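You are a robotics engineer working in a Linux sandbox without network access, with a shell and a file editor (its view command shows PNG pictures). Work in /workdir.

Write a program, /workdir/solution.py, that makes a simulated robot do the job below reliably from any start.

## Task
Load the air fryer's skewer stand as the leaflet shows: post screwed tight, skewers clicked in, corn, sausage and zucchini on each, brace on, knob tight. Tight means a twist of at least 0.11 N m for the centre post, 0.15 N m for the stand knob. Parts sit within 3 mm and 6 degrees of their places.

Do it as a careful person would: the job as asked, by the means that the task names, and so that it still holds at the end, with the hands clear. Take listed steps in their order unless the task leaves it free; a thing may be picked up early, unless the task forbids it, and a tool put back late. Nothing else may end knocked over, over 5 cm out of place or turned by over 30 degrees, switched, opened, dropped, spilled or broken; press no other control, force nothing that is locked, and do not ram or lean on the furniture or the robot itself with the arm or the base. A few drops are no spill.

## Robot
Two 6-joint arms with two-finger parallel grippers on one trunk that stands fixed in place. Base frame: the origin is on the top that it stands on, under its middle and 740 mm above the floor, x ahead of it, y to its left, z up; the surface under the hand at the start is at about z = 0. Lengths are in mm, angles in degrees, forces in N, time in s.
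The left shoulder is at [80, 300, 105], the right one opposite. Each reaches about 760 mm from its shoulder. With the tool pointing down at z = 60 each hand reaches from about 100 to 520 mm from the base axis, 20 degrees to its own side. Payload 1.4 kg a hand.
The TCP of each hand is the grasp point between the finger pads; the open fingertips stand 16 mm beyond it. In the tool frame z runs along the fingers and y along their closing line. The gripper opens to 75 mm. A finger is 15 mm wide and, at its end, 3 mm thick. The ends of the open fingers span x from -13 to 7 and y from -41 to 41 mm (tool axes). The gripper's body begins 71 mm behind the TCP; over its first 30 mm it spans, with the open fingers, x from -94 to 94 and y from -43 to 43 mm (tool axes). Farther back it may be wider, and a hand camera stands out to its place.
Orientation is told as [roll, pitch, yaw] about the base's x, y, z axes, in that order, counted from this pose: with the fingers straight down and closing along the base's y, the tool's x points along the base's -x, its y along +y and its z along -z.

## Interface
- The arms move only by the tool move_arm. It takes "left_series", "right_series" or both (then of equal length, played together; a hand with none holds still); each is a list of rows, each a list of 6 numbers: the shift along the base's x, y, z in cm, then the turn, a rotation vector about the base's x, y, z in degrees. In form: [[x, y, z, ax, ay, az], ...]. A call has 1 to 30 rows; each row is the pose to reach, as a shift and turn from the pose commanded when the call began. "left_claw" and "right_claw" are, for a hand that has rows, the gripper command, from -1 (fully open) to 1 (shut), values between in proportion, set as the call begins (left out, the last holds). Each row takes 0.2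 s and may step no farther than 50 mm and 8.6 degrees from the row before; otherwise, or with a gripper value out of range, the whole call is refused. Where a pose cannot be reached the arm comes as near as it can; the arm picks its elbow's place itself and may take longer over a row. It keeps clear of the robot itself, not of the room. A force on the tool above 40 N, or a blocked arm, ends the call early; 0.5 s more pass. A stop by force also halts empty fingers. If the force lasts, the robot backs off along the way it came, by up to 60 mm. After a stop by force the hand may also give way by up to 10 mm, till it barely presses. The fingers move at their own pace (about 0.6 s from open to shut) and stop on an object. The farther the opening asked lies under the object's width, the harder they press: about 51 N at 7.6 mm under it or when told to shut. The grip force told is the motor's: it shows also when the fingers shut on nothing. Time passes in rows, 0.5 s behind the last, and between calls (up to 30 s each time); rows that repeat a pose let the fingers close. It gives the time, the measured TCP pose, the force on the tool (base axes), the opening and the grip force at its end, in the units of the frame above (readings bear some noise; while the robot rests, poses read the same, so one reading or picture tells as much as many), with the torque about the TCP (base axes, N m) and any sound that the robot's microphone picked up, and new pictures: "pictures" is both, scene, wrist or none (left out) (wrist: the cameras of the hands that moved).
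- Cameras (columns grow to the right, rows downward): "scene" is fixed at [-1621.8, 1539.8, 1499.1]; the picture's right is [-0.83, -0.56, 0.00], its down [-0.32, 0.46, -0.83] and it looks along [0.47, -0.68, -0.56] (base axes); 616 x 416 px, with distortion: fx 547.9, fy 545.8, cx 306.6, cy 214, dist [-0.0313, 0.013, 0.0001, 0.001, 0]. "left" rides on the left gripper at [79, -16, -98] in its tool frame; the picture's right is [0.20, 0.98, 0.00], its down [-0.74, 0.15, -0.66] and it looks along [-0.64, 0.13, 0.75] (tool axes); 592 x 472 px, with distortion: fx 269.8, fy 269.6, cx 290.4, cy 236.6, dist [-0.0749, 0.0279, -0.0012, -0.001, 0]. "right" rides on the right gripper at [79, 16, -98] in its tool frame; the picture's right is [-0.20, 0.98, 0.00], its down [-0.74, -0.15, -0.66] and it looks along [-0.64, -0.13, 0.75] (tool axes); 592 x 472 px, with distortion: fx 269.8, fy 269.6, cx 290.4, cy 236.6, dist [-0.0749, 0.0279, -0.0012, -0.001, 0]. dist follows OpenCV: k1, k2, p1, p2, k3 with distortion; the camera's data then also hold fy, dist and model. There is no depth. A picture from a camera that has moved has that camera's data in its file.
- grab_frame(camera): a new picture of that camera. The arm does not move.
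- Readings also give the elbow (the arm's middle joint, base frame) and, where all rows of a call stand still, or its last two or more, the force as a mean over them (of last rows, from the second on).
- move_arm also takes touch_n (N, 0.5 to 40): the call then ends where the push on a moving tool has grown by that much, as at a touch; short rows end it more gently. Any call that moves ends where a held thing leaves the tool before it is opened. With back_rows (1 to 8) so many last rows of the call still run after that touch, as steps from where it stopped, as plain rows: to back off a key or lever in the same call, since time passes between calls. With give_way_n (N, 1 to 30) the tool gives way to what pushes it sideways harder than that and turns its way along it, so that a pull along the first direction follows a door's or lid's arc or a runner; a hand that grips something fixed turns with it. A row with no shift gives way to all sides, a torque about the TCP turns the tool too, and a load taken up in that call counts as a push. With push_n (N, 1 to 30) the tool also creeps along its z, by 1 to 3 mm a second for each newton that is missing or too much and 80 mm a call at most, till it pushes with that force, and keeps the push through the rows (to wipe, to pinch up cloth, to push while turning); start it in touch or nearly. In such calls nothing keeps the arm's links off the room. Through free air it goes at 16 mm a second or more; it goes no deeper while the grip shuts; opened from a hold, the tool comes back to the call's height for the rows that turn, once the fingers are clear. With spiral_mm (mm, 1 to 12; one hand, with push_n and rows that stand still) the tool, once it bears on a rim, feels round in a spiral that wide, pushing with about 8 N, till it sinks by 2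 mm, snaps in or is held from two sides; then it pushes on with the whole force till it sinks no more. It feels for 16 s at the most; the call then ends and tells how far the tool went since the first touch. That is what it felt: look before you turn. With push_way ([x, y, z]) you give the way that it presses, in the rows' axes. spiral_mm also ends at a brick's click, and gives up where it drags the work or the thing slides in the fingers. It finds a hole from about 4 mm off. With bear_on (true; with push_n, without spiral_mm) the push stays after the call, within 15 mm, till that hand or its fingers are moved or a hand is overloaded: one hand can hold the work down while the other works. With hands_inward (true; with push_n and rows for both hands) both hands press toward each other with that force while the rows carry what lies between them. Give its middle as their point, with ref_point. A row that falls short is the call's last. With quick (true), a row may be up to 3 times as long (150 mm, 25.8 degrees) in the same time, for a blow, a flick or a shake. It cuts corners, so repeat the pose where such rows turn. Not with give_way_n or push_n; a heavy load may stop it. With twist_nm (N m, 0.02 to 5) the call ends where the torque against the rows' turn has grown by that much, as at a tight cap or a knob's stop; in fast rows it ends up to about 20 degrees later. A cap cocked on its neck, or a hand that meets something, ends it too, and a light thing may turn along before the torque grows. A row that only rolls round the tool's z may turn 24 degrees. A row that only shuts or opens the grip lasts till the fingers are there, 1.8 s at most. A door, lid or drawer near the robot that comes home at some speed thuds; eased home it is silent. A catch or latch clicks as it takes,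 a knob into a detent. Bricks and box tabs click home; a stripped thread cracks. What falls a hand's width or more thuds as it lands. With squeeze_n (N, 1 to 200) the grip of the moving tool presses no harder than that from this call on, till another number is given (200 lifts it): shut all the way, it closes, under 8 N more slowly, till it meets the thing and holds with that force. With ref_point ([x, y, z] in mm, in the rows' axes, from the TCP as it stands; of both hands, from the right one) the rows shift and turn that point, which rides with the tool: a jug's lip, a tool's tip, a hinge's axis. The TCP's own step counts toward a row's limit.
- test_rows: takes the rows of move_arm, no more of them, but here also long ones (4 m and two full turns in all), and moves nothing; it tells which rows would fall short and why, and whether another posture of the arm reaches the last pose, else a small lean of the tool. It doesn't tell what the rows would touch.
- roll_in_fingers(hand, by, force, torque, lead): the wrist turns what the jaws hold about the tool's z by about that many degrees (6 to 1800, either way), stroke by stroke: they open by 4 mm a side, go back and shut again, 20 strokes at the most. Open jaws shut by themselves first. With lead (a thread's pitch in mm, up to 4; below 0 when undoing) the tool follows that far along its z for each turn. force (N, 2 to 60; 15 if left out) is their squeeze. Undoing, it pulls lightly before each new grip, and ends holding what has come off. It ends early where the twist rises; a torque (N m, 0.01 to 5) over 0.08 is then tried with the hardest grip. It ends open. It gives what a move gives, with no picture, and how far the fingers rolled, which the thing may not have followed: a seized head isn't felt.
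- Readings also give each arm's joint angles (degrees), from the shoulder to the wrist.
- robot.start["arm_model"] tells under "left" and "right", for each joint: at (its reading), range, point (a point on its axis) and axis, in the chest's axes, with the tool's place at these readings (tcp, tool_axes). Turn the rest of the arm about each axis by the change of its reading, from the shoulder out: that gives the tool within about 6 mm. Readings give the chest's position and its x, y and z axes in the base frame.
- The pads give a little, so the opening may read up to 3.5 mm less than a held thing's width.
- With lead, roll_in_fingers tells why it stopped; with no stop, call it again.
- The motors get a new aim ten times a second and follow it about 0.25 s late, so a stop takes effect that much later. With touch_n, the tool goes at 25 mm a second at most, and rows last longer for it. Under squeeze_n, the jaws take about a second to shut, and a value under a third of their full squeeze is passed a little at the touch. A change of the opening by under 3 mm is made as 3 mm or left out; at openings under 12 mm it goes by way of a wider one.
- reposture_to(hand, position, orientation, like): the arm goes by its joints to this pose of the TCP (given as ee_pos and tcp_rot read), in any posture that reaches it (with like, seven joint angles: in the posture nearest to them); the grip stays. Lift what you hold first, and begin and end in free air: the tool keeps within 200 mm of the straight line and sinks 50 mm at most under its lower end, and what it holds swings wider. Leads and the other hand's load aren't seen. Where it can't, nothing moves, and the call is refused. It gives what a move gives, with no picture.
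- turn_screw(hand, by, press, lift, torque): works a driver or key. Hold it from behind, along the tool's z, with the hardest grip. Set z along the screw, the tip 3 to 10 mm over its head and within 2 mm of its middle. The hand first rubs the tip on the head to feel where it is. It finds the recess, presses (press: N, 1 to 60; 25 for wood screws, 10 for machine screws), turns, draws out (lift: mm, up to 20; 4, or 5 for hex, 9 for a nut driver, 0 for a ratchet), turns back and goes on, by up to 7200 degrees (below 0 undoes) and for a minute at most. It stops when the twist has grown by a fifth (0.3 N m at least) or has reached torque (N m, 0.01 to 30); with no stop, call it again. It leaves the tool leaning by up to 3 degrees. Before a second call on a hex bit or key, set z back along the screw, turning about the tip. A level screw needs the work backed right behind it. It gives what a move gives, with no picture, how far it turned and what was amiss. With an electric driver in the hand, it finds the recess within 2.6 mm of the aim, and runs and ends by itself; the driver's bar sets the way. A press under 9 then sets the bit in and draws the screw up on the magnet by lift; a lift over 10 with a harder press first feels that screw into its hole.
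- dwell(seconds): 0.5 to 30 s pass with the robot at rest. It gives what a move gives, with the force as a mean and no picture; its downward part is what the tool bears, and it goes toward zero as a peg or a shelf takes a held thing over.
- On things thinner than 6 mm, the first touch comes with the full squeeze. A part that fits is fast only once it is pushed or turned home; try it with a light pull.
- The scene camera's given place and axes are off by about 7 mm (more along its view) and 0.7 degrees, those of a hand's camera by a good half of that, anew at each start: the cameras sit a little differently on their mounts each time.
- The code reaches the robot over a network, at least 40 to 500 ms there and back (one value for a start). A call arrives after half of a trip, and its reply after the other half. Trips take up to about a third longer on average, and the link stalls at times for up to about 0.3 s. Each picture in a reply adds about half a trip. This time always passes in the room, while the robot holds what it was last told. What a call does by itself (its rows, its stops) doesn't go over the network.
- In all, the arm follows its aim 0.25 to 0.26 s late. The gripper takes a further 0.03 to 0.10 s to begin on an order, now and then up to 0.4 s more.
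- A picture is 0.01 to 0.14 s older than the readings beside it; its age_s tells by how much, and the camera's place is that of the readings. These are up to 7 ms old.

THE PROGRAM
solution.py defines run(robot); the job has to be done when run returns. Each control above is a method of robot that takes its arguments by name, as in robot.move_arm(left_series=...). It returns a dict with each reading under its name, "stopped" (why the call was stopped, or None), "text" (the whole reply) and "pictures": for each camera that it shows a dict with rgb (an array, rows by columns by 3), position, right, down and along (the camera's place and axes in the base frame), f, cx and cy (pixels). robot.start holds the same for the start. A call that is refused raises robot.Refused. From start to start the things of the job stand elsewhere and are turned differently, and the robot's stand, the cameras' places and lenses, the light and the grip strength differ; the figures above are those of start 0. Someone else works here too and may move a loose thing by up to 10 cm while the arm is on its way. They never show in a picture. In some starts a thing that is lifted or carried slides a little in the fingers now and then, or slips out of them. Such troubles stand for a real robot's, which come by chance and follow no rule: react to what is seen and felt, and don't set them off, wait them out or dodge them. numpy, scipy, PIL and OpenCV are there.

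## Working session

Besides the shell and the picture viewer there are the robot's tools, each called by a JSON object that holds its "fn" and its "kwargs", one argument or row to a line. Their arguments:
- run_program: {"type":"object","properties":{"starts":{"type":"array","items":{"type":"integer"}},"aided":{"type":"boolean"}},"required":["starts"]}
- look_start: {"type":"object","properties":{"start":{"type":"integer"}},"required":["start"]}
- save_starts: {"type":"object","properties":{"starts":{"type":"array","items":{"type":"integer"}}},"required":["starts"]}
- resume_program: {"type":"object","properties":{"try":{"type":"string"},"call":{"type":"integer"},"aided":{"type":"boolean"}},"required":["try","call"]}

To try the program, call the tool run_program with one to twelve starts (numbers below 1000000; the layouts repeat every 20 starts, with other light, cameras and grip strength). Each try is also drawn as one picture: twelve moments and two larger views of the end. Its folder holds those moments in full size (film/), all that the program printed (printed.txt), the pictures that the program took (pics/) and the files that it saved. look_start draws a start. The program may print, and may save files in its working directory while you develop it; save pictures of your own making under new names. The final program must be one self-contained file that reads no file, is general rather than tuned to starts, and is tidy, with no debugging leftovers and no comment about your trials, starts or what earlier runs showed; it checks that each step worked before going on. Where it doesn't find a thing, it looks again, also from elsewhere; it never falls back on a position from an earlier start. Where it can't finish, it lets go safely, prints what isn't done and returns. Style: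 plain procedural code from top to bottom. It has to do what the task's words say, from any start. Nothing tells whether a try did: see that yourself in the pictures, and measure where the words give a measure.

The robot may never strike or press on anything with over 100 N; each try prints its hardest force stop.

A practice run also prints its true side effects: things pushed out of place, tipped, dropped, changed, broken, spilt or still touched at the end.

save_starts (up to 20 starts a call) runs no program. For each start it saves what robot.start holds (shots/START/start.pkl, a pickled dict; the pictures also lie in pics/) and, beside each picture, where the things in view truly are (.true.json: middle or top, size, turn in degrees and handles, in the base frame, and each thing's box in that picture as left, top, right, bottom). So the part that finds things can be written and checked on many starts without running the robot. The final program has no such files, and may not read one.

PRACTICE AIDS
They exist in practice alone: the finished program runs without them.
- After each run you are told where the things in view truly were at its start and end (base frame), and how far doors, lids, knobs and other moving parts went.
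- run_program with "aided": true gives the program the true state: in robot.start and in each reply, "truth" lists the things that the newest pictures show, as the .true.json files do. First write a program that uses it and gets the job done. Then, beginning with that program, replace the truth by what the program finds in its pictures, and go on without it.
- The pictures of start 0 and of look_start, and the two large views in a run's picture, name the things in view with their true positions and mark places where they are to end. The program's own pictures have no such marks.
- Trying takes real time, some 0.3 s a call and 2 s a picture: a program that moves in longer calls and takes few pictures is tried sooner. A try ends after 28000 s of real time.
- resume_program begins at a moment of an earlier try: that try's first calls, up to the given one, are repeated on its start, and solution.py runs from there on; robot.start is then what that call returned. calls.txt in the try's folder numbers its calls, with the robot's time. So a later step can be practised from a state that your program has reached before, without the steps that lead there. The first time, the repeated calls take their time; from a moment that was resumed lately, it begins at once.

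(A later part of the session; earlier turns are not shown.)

View /tmp/m.png

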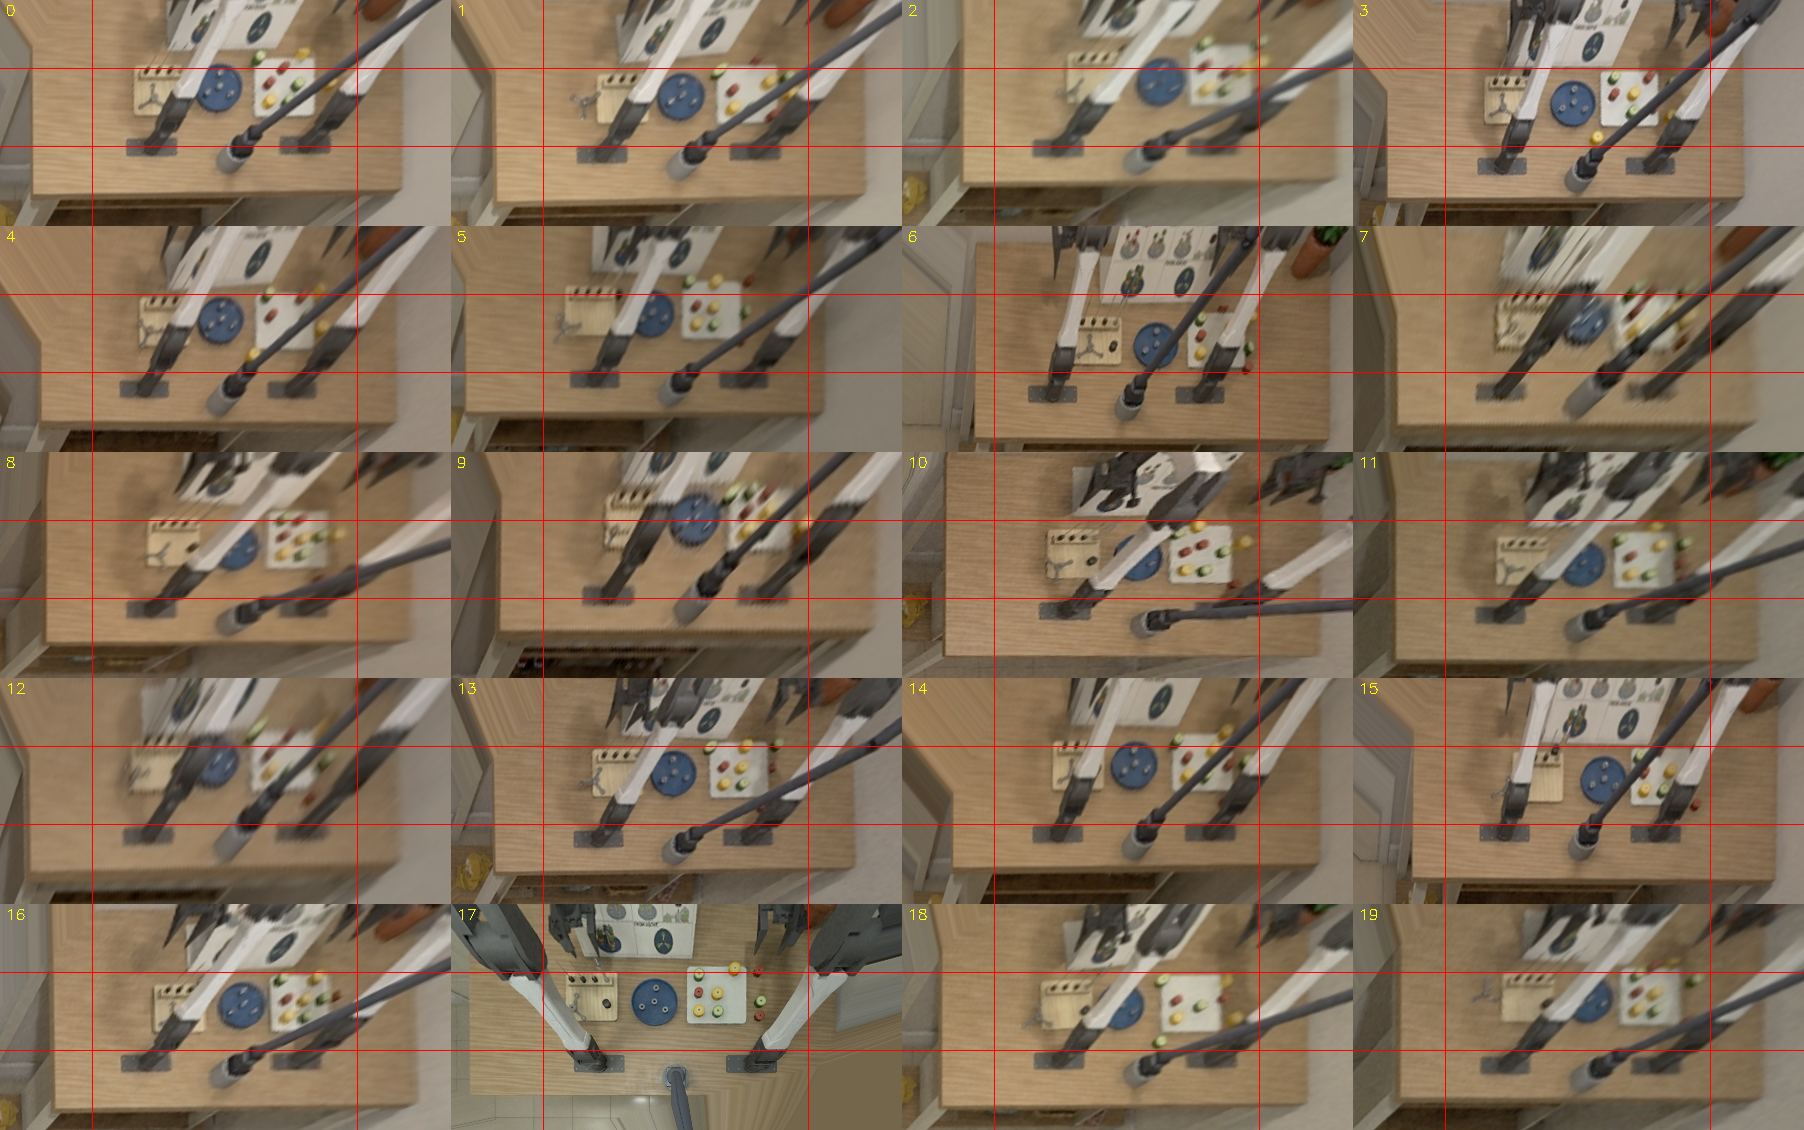

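```bash
cd /workdir && ls && cat build.sh && wc -l src/* && cat dev/hook.py dev/f1.py dev/f4.py
```

```text
__pycache__
build.sh
dev
pics
runs
shots
solution.py
src
src_025
src_026
start0
#!/bin/bash
cd /workdir
cat src/*.py > solution.py
if [ -n "$1" ]; then cat dev/hook.py >> solution.py; for f in "$@"; do cat dev/$f.py >> solution.py; done; fi
python3 -m py_compile solution.py && wc -l solution.py
  215 src/10_base.py
  153 src/15_shapes.py
  205 src/20_move.py
  244 src/30_see.py
  164 src/40_calibrate.py
  280 src/50_survey.py
  429 src/60_handle.py
  153 src/70_mount.py
  116 src/90_run.py
 1959 total


# ================================================================ DEV
import pickle, time
np.set_printoptions(linewidth=200, suppress=True, precision=2)
LOGF = open("log.txt", "w")
VIEWS = []
VIEWF = open("stream.pkl", "wb")
import resource
def mem(): return resource.getrusage(resource.RUSAGE_SELF).ru_maxrss // 1024
def log(*a):
    LOGF.write(f"[{job.reply['clock']:.0f} c{NC[0]}] " + " ".join(map(str, a)) + "\n"); LOGF.flush()
NC = [0]
TAG = [""]
_call = call
def call(control, **k):
    r = _call(control, **k); NC[0] += 1
    extra = {a: b for a, b in r.items() if a not in job.robot.start and "mean force" not in a and "joints allow" not in a and "stops so far" not in a}
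    lines = [l for l in r["text"].split("\n") if l.split(":")[0] not in r]
    if r["stopped"] or extra or lines: log("  !!", control, r["stopped"], extra, lines)
    return r
_allowed = allowed
def allowed(arm, postures, *a):
    real = job.robot; said = []
    class R:
        Refused = real.Refused
        def test_rows(s, **k):
            try: r = real.test_rows(**k)
            except real.Refused as e: said.append(str(e)); raise
            said.append(r["text"]); return r
    job.robot = R(); NC[0] += 1
    try: r = _allowed(arm, postures, *a)
    finally: job.robot = real
    if not r: log("  not allowed", len(postures), postures[0], postures[-1], said[0][:260])
    return r
def take_view(arm):
    r = job.robot.grab_frame(camera=arm.side); NC[0] += 1
    v = make_view(arm, r["pictures"][arm.side], read_angles(arm), opening(arm))
    v.truth = r.get("truth"); job.truth = v.truth
    v.rec = dict(side=arm.side, pic=v.lens, angles=v.angles, width=v.width, truth=v.truth, tag=TAG[0], call=NC[0], offset=arm.offset.copy(), base=arm.base.copy(), mount=arm.mount.copy(),
                 things=[(t.kind, t.pose.copy(), t.mounted, t is arm.held) for t in job.things])
    pickle.dump(v.rec, VIEWF); VIEWF.flush(); VIEWS.append(dict(truth=v.truth))
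    return v
def dump():
    pickle.dump(dict(start={k: v for k, v in job.robot.start.items()},  cal={a.side: (a.offset, a.mount, a.base) for a in job.arms}), open("views.pkl", "wb"))
KIND = {"drip dish": "dish", "centre post": "post", "skewer": "skewer", "corn wheel": "corn", "sausage piece": "sausage", "zucchini round": "zucchini", "three-armed brace": "brace", "stand knob": "knob"}
def from_truth(lists):
    out = []
    for T in lists:
        for t in T or []:
            k = KIND.get(t["name"]) or ("leaflet" if "leaflet" in t["name"] else None)
            if k is None or k == "dish": continue
            c = np.array(t["centre"], float); c[2] -= t["size"][2] / 2
            p = frame(c, turn([0, 0, t["yaw"] + 90]))
            if k == "leaflet": p = stepped(p, [-96, 0, 0, 0, 0, 0])
            out = [o for o in out if not (o.kind == k and np.linalg.norm(o.pose[:3, 3] - p[:3, 3]) < 15)] + [make_thing(k, p)]
    return out
def truth_things():
    L = [job.robot.start["truth"]] + [v["truth"] for v in VIEWS]
    d = [t for T in L for t in T if t["name"] == "drip dish"][0]
    C = frame([0, 0, 0], turn([0, 0, (heading_of(job.dish.pose) - d["yaw"] - 90 + 60) % 120 - 60]))
    C[:2, 3] = job.dish.pose[:2, 3] - (C[:3, :3] @ d["centre"])[:2]
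    job.C = C
    out = from_truth(L)
    for t in out:
        if t.kind == "brace": t.pose = stepped(t.pose, [-13, 0, 0, 0, 0, 0])
    for name in ("vegetable board", "skewer board"):
        t = [t for T in L for t in T if t["name"] == name][0]
        out.append(make_thing(name, frame([*t["centre"][:2], 0], turn([0, 0, t["yaw"] + 90]))))
    for t in out: t.pose = C @ t.pose
    return out
def checkpoint(name):
    st = {k: v for k, v in vars(job).items() if k not in ("robot",)}
    pickle.dump((st, job.robot.start, NC[0]), open(f"ck_{name}.pkl", "wb")); log("CHECKPOINT", name, "call", NC[0])
def restore(robot, path):
    global NUMBERS
    st, start, NC[0] = pickle.load(open(path, "rb"))
    vars(job).update(st); job.reply = dict(job.reply, **robot.start); NUMBERS = counter(100000 + 1000 * NC[0])
    class R:
        def __getattr__(s, k): return start if k == "start" else getattr(robot, k)
    job.robot = R()
def snap(view, things, name, sc=3):
    im = (255 * (view.lens["rgb"][:, :, ::-1] / 255.) ** .7).astype("uint8"); im = cv2.resize(im, None, fx=sc, fy=sc, interpolation=cv2.INTER_CUBIC)
    U = (project(view, outline(view, things, [t for t in job.things if t not in things])[:, :3]) + .5) * sc - .5
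    for u in U: cv2.circle(im, tuple(np.round(u * 16).astype(int)), 12, (0, 0, 255), -1, cv2.LINE_AA, 4)
    c = project(view, cloud_of(things).mean(0)) * sc; w = 900 if len(things) > 1 or things[0].kind in ("dish", "brace") else 600
    x, y = int(np.clip(c[0] - w / 2, 0, im.shape[1] - w)), int(np.clip(c[1] - w / 2, 0, im.shape[0] - w))
    cv2.imwrite(f"s{view.rec['call']:04d}_{name.replace(' ', '_')}.jpg", cv2.resize(im[y:y + w, x:x + w], (600, 600), interpolation=cv2.INTER_AREA))
def true_of(thing):
    T = [t for t in job.truth or [] if KIND.get(t["name"]) == thing.kind]
    if not T or not hasattr(job, "C"): return ""
    c = carry(inverse(job.C), cloud_of([thing]).mean(0)); t = min(T, key=lambda t: np.linalg.norm(t["centre"] - c))
    return f"| true {carry(job.C, t['centre']).round()} z {t['foot_top_z'][0]} tilt {t['tilt']} yaw {t['yaw']}"
def set_C():
    D = [t for v in VIEWS for t in v["truth"] or [] if t["name"] == "drip dish"]
    if D:
        d = D[-1]; C = frame([0, 0, 0], turn([0, 0, (heading_of(job.dish.pose) - d["yaw"] - 90 + 60) % 120 - 60]))
        C[:2, 3] = job.dish.pose[:2, 3] - (C[:3, :3] @ d["centre"])[:2]; job.C = C
def note(name, views, things, *a):
    if name == "survey":
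        set_C(); job.truth = [t for v in views for t in v.truth or []]
        for t in things:
            if not t.mounted: log("  SURVEY", t.kind, round(float(t.score), 2), t.pose[:3, 3], f"lean {lean(t.pose):.0f}", true_of(t))
        return
    log(name, things[0].kind, *[round(float(x), 2) for x in a], things[0].pose[:3, 3], f"lean {lean(things[0].pose):.1f} h {heading_of(things[0].pose):.1f}", true_of(things[0]))
    for v in views if isinstance(views, list) else [views]: snap(v, things, name)
def state(arm, ref=None):
    r = job.reply; s = arm.side; t = tool_pose(arm)
    out = f"dq {commanded(arm) - read_angles(arm)} F {r[s + '_wrist_force']} T {r[s + '_ft_torque']} w {r[s + '_gripper_width']} g {r[s + '_gripper_force']}"
    if ref is not None and arm.grip is not None: out = f"part {step_between(ref, t @ arm.grip)} " + out
    return out
def jtorque(arm):
    q = read_angles(arm); ch = links(arm, q); tcp = forward(arm, q)[:3, 3]
    F = np.array(job.reply[arm.side + "_wrist_force"]); T = np.array(job.reply[arm.side + "_ft_torque"])
    return np.array([-(l[:3, :3] @ ax) @ (cross(tcp - carry(l, o), F) / 1000 + T) for l, ax, o in zip(ch, arm.axes, arm.points)])

T0 = time.time()
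_mount, _recover, _run, _print = mount, recover, run, print
def print(*a): _print(f"[{job.reply['clock']:.0f} c{NC[0]}]", *a); log("PRINT", *a)
def mount(kind, seat):
    job.pending = (kind, seat); checkpoint(f"{NC[0]:04d}_mount_{kind}"); log("real", round(time.time() - T0), "mem", mem()); return _mount(kind, seat)
def recover(kind, seat):
    job.pending = (kind, seat); checkpoint(f"{NC[0]:04d}_recover_{kind}"); return _recover(kind, seat)
def run(robot):
    try: _run(robot)
    except Exception:
        import traceback; log(traceback.format_exc()); _print("EXC", traceback.format_exc()[-400:])
    finally: dump(); log("real", round(time.time() - T0))
DROP = dict(phase=None)
DR = np.random.default_rng(int(time.time() * 1000) % 2 ** 31)
ATTEMPTS = 5
def natural(): return any(t["name"] == "drip dish" and t["centre"][:2] == [265.0, 69.0] for t in job.robot.start["truth"])
def drop(arm, phase):
    if DROP["phase"] == phase:
        DROP["phase"] = None
        log("DROP", arm.held.kind, phase, (tool_pose(arm) @ arm.grip)[:3, 3], "dish", job.dish.pose[:3, 3])
        set_opening(arm, PARTS[arm.held.kind].width + 20); set_opening(arm, 0, PARTS[arm.held.kind].squeeze)
        raise Setback(f"INJECTED drop at {phase}")
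_carry_out, _lift, _travel, _note = carry_out, lift, travel, note
def carry_out(kind, seat):
    if natural(): return _carry_out(kind, seat)
    if kind not in RACKED: raise Setback("end of scenario")
    DROP["phase"] = DR.choice(["lift", "carry", "carry", "carry", "slide early", "slide late"]); DROP["kind"] = kind
    try: _carry_out(kind, seat)
    except Setback as e:
        print("GAVE UP", e); stand_back()
        if kind == "skewer": raise
def lift(arm, seat):
    if str(DROP["phase"]).startswith("slide"):
        late = DROP["phase"] == "slide late"; DROP["phase"] = None
        d = DR.uniform(24, 34) if arm.held.kind == "post" else DR.uniform(8, 14) if late else DR.uniform(15, 35)
        late = late and d < 15
        log("SLIDE", arm.held.kind, round(d), "late" if late else "early")
        set_opening(arm, PARTS[arm.held.kind].width + 10); settle(arm, shifted(arm.source, d * UP)); set_opening(arm, 0)
        if late: return glide(arm, tool_pose(arm), shifted(arm.source, (35 + d) * UP), 3)
        real = glide
        def once(arm, a, b, pace):
            globals()["glide"] = real
            return real(arm, tool_pose(arm), b, pace)
        globals()["glide"] = once
    _lift(arm, seat); drop(arm, "lift")
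def travel(arm, goal, margin=12, onward=()):
    if arm.held and DROP["phase"] == "carry" and goal is not None:
        p = route(arm, commanded(arm), goal, margin)
        if p: play(arm, p[:max(1, int(len(p) * DR.uniform(0.15, 0.7)))]); drop(arm, "carry")
    return _travel(arm, goal, margin, onward)
def note(name, views, things, *a):
    _note(name, views, things, *a)
    if name == "survey" and "kind" in DROP:
        T = {tuple(np.round(np.array(t["centre"]) / 4)): t for t in job.truth if KIND.get(t["name"]) == DROP["kind"]}
        for t in T.values(): log("  TRUE", DROP["kind"], carry(job.C, t["centre"]).round(), "dish frame", carry(inverse(job.dish.pose) @ job.C, t["centre"]).round(), "z", t["foot_top_z"], "tilt", t["tilt"], "yaw", t["yaw"])
```

```bash
cd /workdir && cat src/10_base.py src/15_shapes.py src/20_move.py
```

```text
"""Loads the air fryer's skewer stand: post, skewers, corn, sausage, zucchini, brace, knob.

Lengths are in mm, angles in degrees, forces in N. A pose is a 4 x 4 matrix. A thing's own frame
has its origin in the middle of its underside and z along its axis.
"""
from contextlib import suppress
from functools import lru_cache
from itertools import count as counter, product
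from types import SimpleNamespace as Record

import cv2
import numpy as np
from numpy.linalg import inv as inverse
from scipy.ndimage import binary_fill_holes, grey_dilation
from scipy.optimize import least_squares
from scipy.spatial import ConvexHull
from scipy.spatial.transform import Rotation

UP = np.array([0.0, 0.0, 1.0])
TOOL_DOWN = np.diag([-1.0, 1.0, -1.0])
JOINTS = [0, 1, 3, 4, 5, 6]
JOINT_FRICTION = np.array([0.27, 0.62, 0.52, 0.40, 0.38, 0.42])
JOINT_STIFFNESS = np.array([80.0, 80.0, 80.0, 10.0, 10.0, 10.0])
WIGGLE = JOINT_FRICTION * [1, 1, -1, 1, 1, 1]
LEAST_BEND = 6.0
FULL_OPENING = 75.0
NUMBERS = counter()

job = Record()


class Setback(Exception):
    """A step did not work out."""


def expect(condition, trouble):
    if not condition:
        raise Setback(trouble)


# ---------------------------------------------------------------- poses

def turn(vector):
    return cv2.Rodrigues(np.radians(np.array(vector, float)))[0]


def turn_of(axes):
    return Rotation.from_matrix(axes).as_rotvec(degrees=True)


def frame(place=(0, 0, 0), axes=np.eye(3)):
    pose = np.eye(4)
    pose[:3, :3], pose[:3, 3] = axes, place
    return pose


def carry(pose, points):
    return np.asarray(points, float) @ pose[:3, :3].T + pose[:3, 3]


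def shifted(pose, shift):
    return frame(pose[:3, 3] + shift, pose[:3, :3])


def stepped(pose, step):
    """The pose shifted and turned by six numbers given in its own axes."""
    return pose @ frame(step[:3], turn(step[3:]))


def step_between(start, end):
    change = inverse(start) @ end
    return np.r_[change[:3, 3], turn_of(change[:3, :3])]


def unit(vector):
    return vector / np.maximum(np.linalg.norm(vector, axis=-1, keepdims=True), 1e-9)


def cross(a, b):
    return np.array([a[1] * b[2] - a[2] * b[1], a[2] * b[0] - a[0] * b[2], a[0] * b[1] - a[1] * b[0]])


def angle_about(axis, start, end):
    return np.degrees(np.arctan2(axis @ cross(start, end), start @ end - (axis @ start) * (axis @ end)))


def lean(pose):
    return np.degrees(np.arccos(np.clip(pose[2, 2], -1, 1)))


def heading_of(pose):
    return np.degrees(np.arctan2(pose[1, 0] - pose[0, 1], pose[0, 0] + pose[1, 1]))


def ring(count):
    angles = np.arange(count) * 2 * np.pi / count
    return np.c_[np.cos(angles), np.sin(angles), np.zeros(count)]


def tool_axes(heading, tilt):
    """Fingers pointing down, tilted forward by tilt towards the heading."""
    return turn([0, 0, heading]) @ turn([0, -tilt, 0]) @ TOOL_DOWN


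# ---------------------------------------------------------------- arm kinematics

def make_arm(side):
    start = job.robot.start
    model = start["arm_model"][side]
    chest = np.array(start["chest position"])
    arm = Record(side=side, sign=1 if side == "left" else -1)
    arm.held, arm.grip, arm.source, arm.direct, arm.sway = None, None, None, True, 0.0
    arm.offset, arm.base, arm.sightings = np.zeros(6), frame(), []
    arm.at = np.array(model["at"])[JOINTS]
    arm.limits = np.array(model["range"])[JOINTS]
    arm.axes = unit(np.array(model["axis"])[JOINTS])
    arm.points = np.array(model["point"])[JOINTS] + chest
    arm.limits[2, 0] = arm.at[2] - angle_about(arm.axes[1], *np.diff(arm.points[1:4], axis=0)) + LEAST_BEND
    arm.home = frame(model["tcp"] + chest, Rotation.from_matrix(np.transpose(model["tool_axes"])).as_matrix())
    arm.wrist = arm.points[5] + arm.axes[5] * (arm.axes[5] @ (arm.points[4] - arm.points[5]))
    arm.command = read_pose(arm)
    picture = start["pictures"][side]
    camera_axes = Rotation.from_matrix(np.transpose([picture[k] for k in ("right", "down", "along")]))
    arm.mount = inverse(read_pose(arm)) @ frame(picture["position"], camera_axes.as_matrix())
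    return arm


def links(arm, angles):
    """How each link has moved from the model's posture."""
    moved, chain = np.eye(4), []
    for axis, point, change in zip(arm.axes, arm.points, angles - arm.at):
        rotation = turn(axis * change)
        moved = moved @ frame(point - rotation @ point, rotation)
        chain.append(moved)
    return chain


def forward(arm, angles):
    return links(arm, angles)[-1] @ arm.home


def true_pose(arm, angles):
    """Where the tool truly is at some joint readings, going by the calibration."""
    return arm.base @ forward(arm, angles + arm.offset)


def joint_angles(arm, pose):
    """The elbow-up joint angles for a tool pose; beyond the arm's length, the elbow is straight."""
    axes, points = arm.axes, arm.points
    moved = pose @ inverse(arm.home)
    wrist = carry(moved, arm.wrist)
    swing = angle_about(axes[0], arm.wrist - points[0], wrist - points[0])
    back = turn(-swing * axes[0])
    wrist, rotation = back @ (wrist - points[0]) + points[0], back @ moved[:3, :3]
    pitch = angle_about(axes[1], cross(axes[1], axes[5]), cross(axes[1], rotation @ axes[5]))
    rotation = turn(-pitch * axes[1]) @ rotation
    bend = angle_about(axes[4], axes[5], rotation @ axes[5])
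    roll = angle_about(axes[5], axes[4], turn(-bend * axes[4]) @ rotation @ axes[4])
    span = wrist + turn(pitch * axes[1]) @ (points[3] - arm.wrist) - points[1]
    upper, fore = points[2] - points[1], points[3] - points[2]
    cosine = (span @ span - upper @ upper - fore @ fore) / (2 * np.sqrt((upper @ upper) * (fore @ fore)))
    elbow = np.degrees(np.arccos(np.clip(cosine, -1, 1))) - angle_about(axes[1], upper, fore)
    shoulder = angle_about(axes[1], upper + turn(elbow * axes[1]) @ fore, span)
    return arm.at + [swing, shoulder, elbow, (pitch - shoulder - elbow + 180) % 360 - 180, bend, roll]


def joint_room(arm, angles):
    return min((angles - arm.limits[:, 0]).min(), (arm.limits[:, 1] - angles).min())


def solve(arm, pose, room=3.0):
    """The joint readings that truly bring the tool to a pose, or None if out of reach."""
    angles = joint_angles(arm, inverse(arm.base) @ pose)
    if min(joint_room(arm, angles - arm.offset), angles[2] - arm.limits[2, 0]) < room:
        return None
    return angles - arm.offset


def posture_for(arm, pose):
    angles = solve(arm, pose, 0.5)
    expect(angles is not None, f"the {arm.side} arm cannot reach that far")
    return angles


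def read_pose(arm):
    rotation = Rotation.from_euler("xyz", job.reply[arm.side + "_tcp_rot"], degrees=True)
    return frame(job.reply[arm.side + "_ee_pos"], rotation.as_matrix() @ TOOL_DOWN)


def read_angles(arm):
    return joint_angles(arm, read_pose(arm))


def tool_pose(arm):
    return true_pose(arm, read_angles(arm))


def other_arm(arm):
    return job.right if arm is job.left else job.left


def bearing(arm, place):
    return np.degrees(np.arctan2(*(place - arm.points[0])[1::-1]))


def opening(arm):
    return job.reply[arm.side + "_gripper_width"]


def deflection(arm, angles, force, point):
    """How far the soft joints must be commanded ahead for the tool to exert a force at a point."""
    chain = [arm.base @ link for link in links(arm, angles + arm.offset)]
    torques = [(link[:3, :3] @ axis) @ cross(point - carry(link, origin), force) / 1000
               for link, axis, origin in zip(chain, arm.axes, arm.points)]
    return np.degrees(torques / JOINT_STIFFNESS)


# ---------------------------------------------------------------- shapes of the things

ANY, BRIGHT, BLUE = 0, 1, 2
TINTS = np.array([[0.0, 0.0, 0.0], [0.6, 0.6, 0.52], [-0.68, -0.04, 0.73]])
DISH_FLOOR, SOCKET_TOP = 6.0, 18.0
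SPOKES = 52.0 * ring(3)
FOOD_HEIGHT = 18.0
FOODS = ("corn", "sausage", "zucchini")


def circle(x, y, radius, z, tint=ANY):
    """An edge as rows of point, tangent and tint: the colour that grows to its right (or fades, if negative)."""
    outward = ring(int(10 + 1.3 * radius))
    return np.c_[outward * radius + [x, y, z], np.cross(UP, outward), np.full(len(outward), tint)]


def line(start, end, tint=ANY, spacing=3.0):
    start, end = np.array(start, float), np.array(end, float)
    count = max(2, int(np.linalg.norm(end - start) / spacing))
    points = np.linspace(start, end, count + 2)[1:-1]
    return np.c_[points, np.tile(unit(end - start), (count, 1)), np.full(count, tint)]


def skin(x, y, radius, low, high):
    """Points on the wall and the ends of an upright cylinder."""
    wall = ring(int(4 + radius)) * radius
    layers = [wall + [x, y, z] for z in np.linspace(low, high, 2 + int((high - low) / 6))]
    return np.vstack(layers + [wall[::2] * 0.5 + [x, y, z] for z in (low, high)])


def make_shape(drums, edges=(), solids=(), cloud=None, slabs=()):
    """Drums (x, y, radius, low, high, bevel) show their rims and sides; solids only stand in the way."""
    cores = [(x, y, radius - bevel, low + bevel, high - bevel) for x, y, radius, low, high, bevel in drums]
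    rims = [circle(x, y, radius, z) for x, y, radius, low, high in cores for z in (low, high) if radius > 2.5]
    cloud = np.vstack([skin(*solid[:5]) for solid in [*drums, *solids]]) if cloud is None else cloud
    return Record(drums=drums, edges=np.vstack(rims + list(edges)), solids=cores + list(solids), cloud=cloud,
                  slabs=slabs, height=cloud[:, 2].max(), radius=np.hypot(cloud[:, 0], cloud[:, 1]).max())


def dish_shape():
    sockets = np.vstack([SPOKES, [0, 0, 0]])
    edges = [circle(0, 0, 90, 15.5, -BLUE)] + [circle(x, y, 11.1, SOCKET_TOP, -BRIGHT) for x, y, _ in sockets]
    solids = [(x, y, 11, 0, SOCKET_TOP) for x, y, _ in sockets]
    rim = [ring(94) * 89 + z * UP for z in (8, 15.5)]
    floor = ([0, 0, DISH_FLOOR / 2], [62, 62, DISH_FLOOR / 2])
    return make_shape([], edges, solids, np.vstack([skin(*solid) for solid in solids] + rim), [floor])


def brace_shape():
    drums = [(0, 0, 13, 0, 12, 0.3)] + [(x, y, 9, 0, 5, 0.3) for x, y, _ in SPOKES]
    edges = [circle(0, 0, 3.5, 12)] + [circle(x, y, 3, 5) for x, y, _ in SPOKES]
    for outward in ring(3):
        for side in (-1, 1):
            edges.append(line(*[outward * r + side * 5.5 * cross(UP, outward) + 3 * UP for r in (13, 44)]))
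    return make_shape(drums, edges, [(x, y, 5, 0, 3) for r in (18, 28, 38) for x, y, _ in ring(3) * r])


def food_shape(radius):
    return make_shape([(0, 0, radius, 0, FOOD_HEIGHT, 0.7)], [circle(0, 0, 3.5, FOOD_HEIGHT)])


def leaflet_shape():
    corners = np.array([[0, 210, 0], [0, -210, 0], [96, -210, 265], [96, 210, 265]], float)
    edges = [line(a, b, -BRIGHT, 10) for a, b in zip(corners, np.roll(corners, -1, 0))]
    rows = [*np.linspace(corners[:2], corners[:1:-1], 20), corners[:2] + [192, 0, 0]]
    return make_shape([], edges, cloud=np.vstack([np.linspace(a, b, 29) for a, b in rows]))


def board_shape(*slabs):
    """Level boards, each as its middle and half its size; the lower one is brighter than the table."""
    edges, cloud = [], []
    for k, (middle, half) in enumerate(slabs):
        corners = middle + np.array([[1, -1, 1], [1, 1, 1], [-1, 1, 1], [-1, -1, 1]]) * half
        for a, b in zip(corners, np.roll(corners, -1, 0)):
            inset = unit(b - a) * (1 if k else 14)
            edges.append(line(a + inset, b - inset, ANY if k else -BRIGHT, 6))
            cloud.append(line(a, b, spacing=5)[:, :3])
    return make_shape([], edges, cloud=np.vstack(cloud), slabs=slabs)


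def finger_shape():
    """The outline of the open fingers as the hand's own camera sees it."""
    corners = np.array([[7.09, 21.96, -51.22], [7.34, 6.44, -14.61], [7, 1.89, 12.5], [7, -0.89, 11.64],
                        [-4.31, -0.8, 12.12], [-23.74, -0.33, -10], [-60.25, 2.4, -50]]) + [0, FULL_OPENING / 2, 0]
    sides = [corners, corners[::-1] * [1, -1, 1]]
    return make_shape([], [line(a, b, BRIGHT, 2.5) for side in sides for a, b in zip(side, side[1:])], cloud=corners)


SHAPES = {
    "dish": dish_shape(),
    "post": make_shape([(0, 0, 3, 0, 10, 0), (0, 0, 8, 10, 13, 0.3), (0, 0, 5, 13, 62, 0),
                        (0, 0, 11, 62, 82, 0.3), (0, 0, 3, 82, 106, 0)]),
    "skewer": make_shape([(0, 0, 9, 10, 22, 0.7), (0, 0, 1.8, 22, 90, 0)],
                         solids=[(0, 0, 3, 0, 10), (0, 0, 1, 90, 96)]),
    "corn": food_shape(22),
    "sausage": food_shape(17),
    "zucchini": food_shape(20),
    "brace": brace_shape(),
    "knob": make_shape([(0, 0, 15, 0, 18, 0.7)]),
    "leaflet": leaflet_shape(),
    "vegetable board": board_shape(([0, 0, 5], [110, 115, 5])),
    "skewer board": board_shape(([0, 0, 5], [95, 100, 5]), ([50, 0, 16.5], [15, 85, 6.5])),
    "unseen": make_shape([], [circle(0, 0, 1, 0)], cloud=np.zeros((1, 3)),
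                         slabs=[([0, 0, 0], [900, 900, 135]), ([1350, 0, 0], [900, 900, 900])]),
    "fingers": finger_shape(),
}


def make_thing(kind, pose):
    return Record(number=next(NUMBERS), kind=kind, pose=pose, mounted=False, score=0.0)


def cloud_of(things):
    return np.vstack([carry(thing.pose, SHAPES[thing.kind].cloud) for thing in things] + [np.zeros((0, 3))])


FINGER_FRONT = np.array([[6.0, 3.0, 15.5], [6.0, 8.5, -10.0], [6.0, 25.0, -50.0], [6.0, 25.0, -69.0]])
FINGER_BACK = np.array([[-7.0, 0.0, 16.0], [-24.5, 0.0, -10.0], [-50.0, 0.0, -50.0], [-94.0, 0.0, -69.0]])


def box(xs, ys, zs):
    return np.array([[x, y, z] for x in xs for y in ys for z in zs], float)


def convex(corners):
    hull = ConvexHull(corners)
    corners = hull.points[hull.vertices]
    middle = (corners.min(0) + corners.max(0)) / 2
    return Record(corners=corners, faces=np.unique(hull.equations.round(4), axis=0), middle=middle,
                  radius=np.linalg.norm(corners - middle, axis=1).max())


@lru_cache(maxsize=None)
def gripper_solids(width):
    """The fingers and the gripper's front as convex solids in the tool frame."""
    pieces = [[[x, side * (width / 2 + y), front[2]]
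               for front, back in zip(FINGER_FRONT[k:k + 2], FINGER_BACK[k:k + 2])
               for x in (front[0], back[0]) for y in (0, front[1])] for side in (-1, 1) for k in range(3)]
    return [convex(corners) for corners in pieces + [box((-94, 7), (-50, 50), (-63, -102))]]


def hand_solids(arm, width):
    """The whole hand with its camera."""
    return gripper_solids(round(width)) + [convex(box((-84, -10), (-34, 34), (-102, -215))),
                                           convex(carry(arm.mount, box((-24, 24), (-24, 24), (-28, 2))))]


def held_solids(kind, grip):
    """A thing at the pose grip in the tool frame, with room for it to slide down a little."""
    return [convex(carry(grip, np.vstack([ring(8) * radius + [x, y, z] for z in (low - 12, high)])))
            for x, y, radius, low, high in SHAPES[kind].solids]
# ---------------------------------------------------------------- moving

def call(control, **arguments):
    try:
        job.reply = getattr(job.robot, control)(**arguments)
    except job.robot.Refused as refusal:
        raise Setback(f"{control} was refused: {refusal}") from refusal
    job.heard += str(job.reply.get("heard", ""))
    return job.reply


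def series(arm, postures):
    """The rows for some postures, with turns that run on past half a turn."""
    rows = [np.zeros(6)]
    for angles in postures:
        pose = forward(arm, angles)
        vector = turn_of(pose[:3, :3] @ arm.command[:3, :3].T)
        if np.linalg.norm(vector - rows[-1][3:]) > 180:
            vector -= 360 * unit(vector)
        rows.append(np.r_[(pose[:3, 3] - arm.command[:3, 3]) / 10, vector])
    return {arm.side + "_series": np.array(rows[1:]).tolist()}


def move(arm, postures, **options):
    """Commands up to 30 postures. False if the robot stopped on the way."""
    reply = call("move_arm", **series(arm, postures), **options)
    stopped = reply["stopped"] or "out of reach" in reply["text"]
    arm.command = read_pose(arm) if stopped else forward(arm, postures[-1])
    expect("left the tool" not in reply["text"], "it slipped out of the fingers")
    return not stopped


def play(arm, postures, **options):
    """Commands any series of postures, with more in between where they lie far apart."""
    postures = [step for a, b in zip([commanded(arm), *postures], postures) for step in sweep(arm, a, b, 45, 8.2)]
    return all(move(arm, postures[first:first + 30], **options) for first in range(0, len(postures), 30))


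def allowed(arm, postures, trouble="fall short"):
    """Whether the robot would let the arm through these postures without that trouble."""
    rows = series(arm, postures[::-1][::len(postures) // 30 + 1][::-1])
    try:
        return trouble not in job.robot.test_rows(**rows)["text"]
    except job.robot.Refused:
        return False


def commanded(arm):
    return joint_angles(arm, arm.command)


def sweep(arm, start, end, pace=40.0, angle=7.5):
    """Postures from one to another, no more than a pace and an angle apart at the tool."""
    count = 1
    while True:
        postures = [start + (end - start) * k / count for k in range(count + 1)]
        poses = [forward(arm, angles) for angles in postures]
        steps = np.array([step_between(a, b) for a, b in zip(poses, poses[1:])])
        excess = max(np.linalg.norm(steps[:, :3], axis=1).max() / pace,
                     np.linalg.norm(steps[:, 3:], axis=1).max() / angle)
        if excess <= 1:
            return postures[1:]
        count = max(count + 1, int(count * excess))


def wiggled(postures, first=2.0, last=2.0):
    """Adds a small to-and-fro to each joint, which keeps its friction from sticking."""
    sizes = np.linspace(first, last, len(postures))
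    return [angles + WIGGLE * size * (-1) ** k for k, (angles, size) in enumerate(zip(postures, sizes))]


def fading(angles, count=12):
    return wiggled([angles] * count, 2.5, 0.9) + [angles]


def trust_reading(arm, share=0.7):
    """After settling in free air, the reading tells where the command truly lies."""
    arm.command = stepped(arm.command, share * step_between(arm.command, read_pose(arm)))


def set_opening(arm, width, squeeze=200):
    move(arm, [commanded(arm)] * 3, squeeze_n=squeeze, **{arm.side + "_claw": 1 - 2 * width / FULL_OPENING})


def straight(arm, start, end, pace):
    """Postures that take the tool along a straight line between two poses, or None."""
    step = step_between(start, end)
    count = int(max(np.linalg.norm(step[:3]) / pace, np.linalg.norm(step[3:]) / min(pace, 5))) + 1
    postures = [solve(arm, stepped(start, step * k / count), 0.5) for k in range(1, count + 1)]
    return None if any(angles is None for angles in postures) else postures


def settle(arm, pose, within=0.6):
    """Brings the tool precisely to a nearby pose in free air."""
    goal = posture_for(arm, pose)
    for _ in range(3):
        play(arm, sweep(arm, commanded(arm), goal, 10) + fading(goal))
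        trust_reading(arm)
        if np.linalg.norm(tool_pose(arm)[:3, 3] - pose[:3, 3]) < within:
            break


# ---------------------------------------------------------------- keeping clear of things

def surroundings(arm, without=()):
    """Everything that the hand must not touch: points on the things, and the boards as slabs."""
    other = other_arm(arm)
    other_hand = np.vstack([(solid.corners + solid.corners[:, None]).reshape(-1, 3) / 2
                            for solid in hand_solids(other, opening(other))])
    things = [thing for thing in job.things if thing not in without and thing is not arm.held]
    slabs = [(inverse(thing.pose @ frame(middle)), half) for thing in things for middle, half in SHAPES[thing.kind].slabs]
    return Record(points=np.vstack([cloud_of(things), job.fixed, carry(tool_pose(other), other_hand)]), slabs=slabs)


def clearance(tool, solids, room, ease=1.0):
    """How near the hand comes to anything; gaps to the table and the boards count ease times. 60 is far."""
    corners = carry(tool, np.vstack([solid.corners for solid in solids]))
    gaps = [corners[:, 2].min()] + [(np.abs(carry(back, corners)) - half).max(1).min() for back, half in room.slabs]
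    gap = min(60.0, ease * min(gaps))
    local = carry(inverse(tool), room.points)
    local = local[(local ** 2).sum(1) < 300 ** 2]
    for solid in solids:
        near = local[((local - solid.middle) ** 2).sum(1) < (solid.radius + gap) ** 2]
        if len(near):
            gap = min(gap, (near @ solid.faces[:, :3].T + solid.faces[:, 3]).max(1).min())
    return gap


def raised(arm, angles, height):
    """A posture with the tool that much higher, tilted forward if it has to be."""
    pose = shifted(true_pose(arm, angles), height * UP)
    level = turn(arm.axes[0] * angles[0]) @ arm.axes[1]
    for tilt in range(0, 45, 5):
        higher = solve(arm, frame(pose[:3, 3], turn(-tilt * level) @ pose[:3, :3]))
        if higher is not None:
            return higher
    return angles


def route(arm, start, goal, margin):
    """Postures that lead from one to the other with room to spare, or None."""
    solids, around = hand_solids(arm, opening(arm)), surroundings(arm)
    if arm.held:
        solids += held_solids(arm.held.kind, arm.grip)

    def room(angles):
        return clearance(true_pose(arm, angles), solids, around)

    def leg(first, last, least):
        fine, postures, share = [first] + sweep(arm, first, last, 8), [], 0
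        for angles in fine[1:]:
            gap = room(angles)
            if gap < least:
                return None
            share += 8 / np.clip(gap, 8, 32)
            if share >= 1:
                postures.append(angles)
                share = 0
        return postures + [last] * 2

    if room(goal) < margin:
        return None
    tight = min(margin, room(start) - 1.5)
    detours = [[]] + [[raised(arm, start, up), raised(arm, goal, down)]
                      for up, down in ((30, 30), (30, 70), (70, 30), (70, 70), (120, 70), (70, 120), (130, 130))]
    detours += [[raised(arm, start, 30), raised(arm, (start + goal) / 2 + job.random.normal(0, 1, 6) * [15, 20, 20, 0, 0, 0], 60),
                 raised(arm, goal, 30)] for _ in range(25)]
    for stops in detours:
        stops, postures = [start] + stops + [goal], [start]
        for k, (first, last) in enumerate(zip(stops, stops[1:])):
            part = leg(first, last, margin if k else tight) if joint_room(arm, last) > 0 else None
            if part is None:
                break
            for angles in part:
                postures += sweep(arm, postures[-1], angles)
        else:
            return postures[1:]
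    return None


def travel(arm, goal, margin=12, onward=()):
    """Moves the arm to a posture around whatever is in the way, if it can go onward from there."""
    if goal is None or any(angles is None for angles in onward):
        return False
    postures = route(arm, commanded(arm), goal, margin)
    return postures is not None and allowed(arm, [*postures, *onward]) and play(arm, postures)


def park(arm):
    """Draws the hand back to its own side, high over the table."""
    goal = np.array([-35.0, -25, 95, 80, 90, 0])
    if np.abs(commanded(arm) - goal).max() > 1:
        expect(any(travel(arm, goal, margin) for margin in (20, 8, 2)), f"the {arm.side} hand cannot draw back")
    if arm.held is None and opening(arm) < FULL_OPENING - 3:
        set_opening(arm, FULL_OPENING)


def rise(arm, height):
    """Takes the hand straight up by that much, or as far as it gets."""
    here = tool_pose(arm)
    for height in np.arange(height, 0, -8.0):
        postures = straight(arm, here, shifted(here, height * UP), 5)
        if postures is not None:
            play(arm, postures)
            break
```

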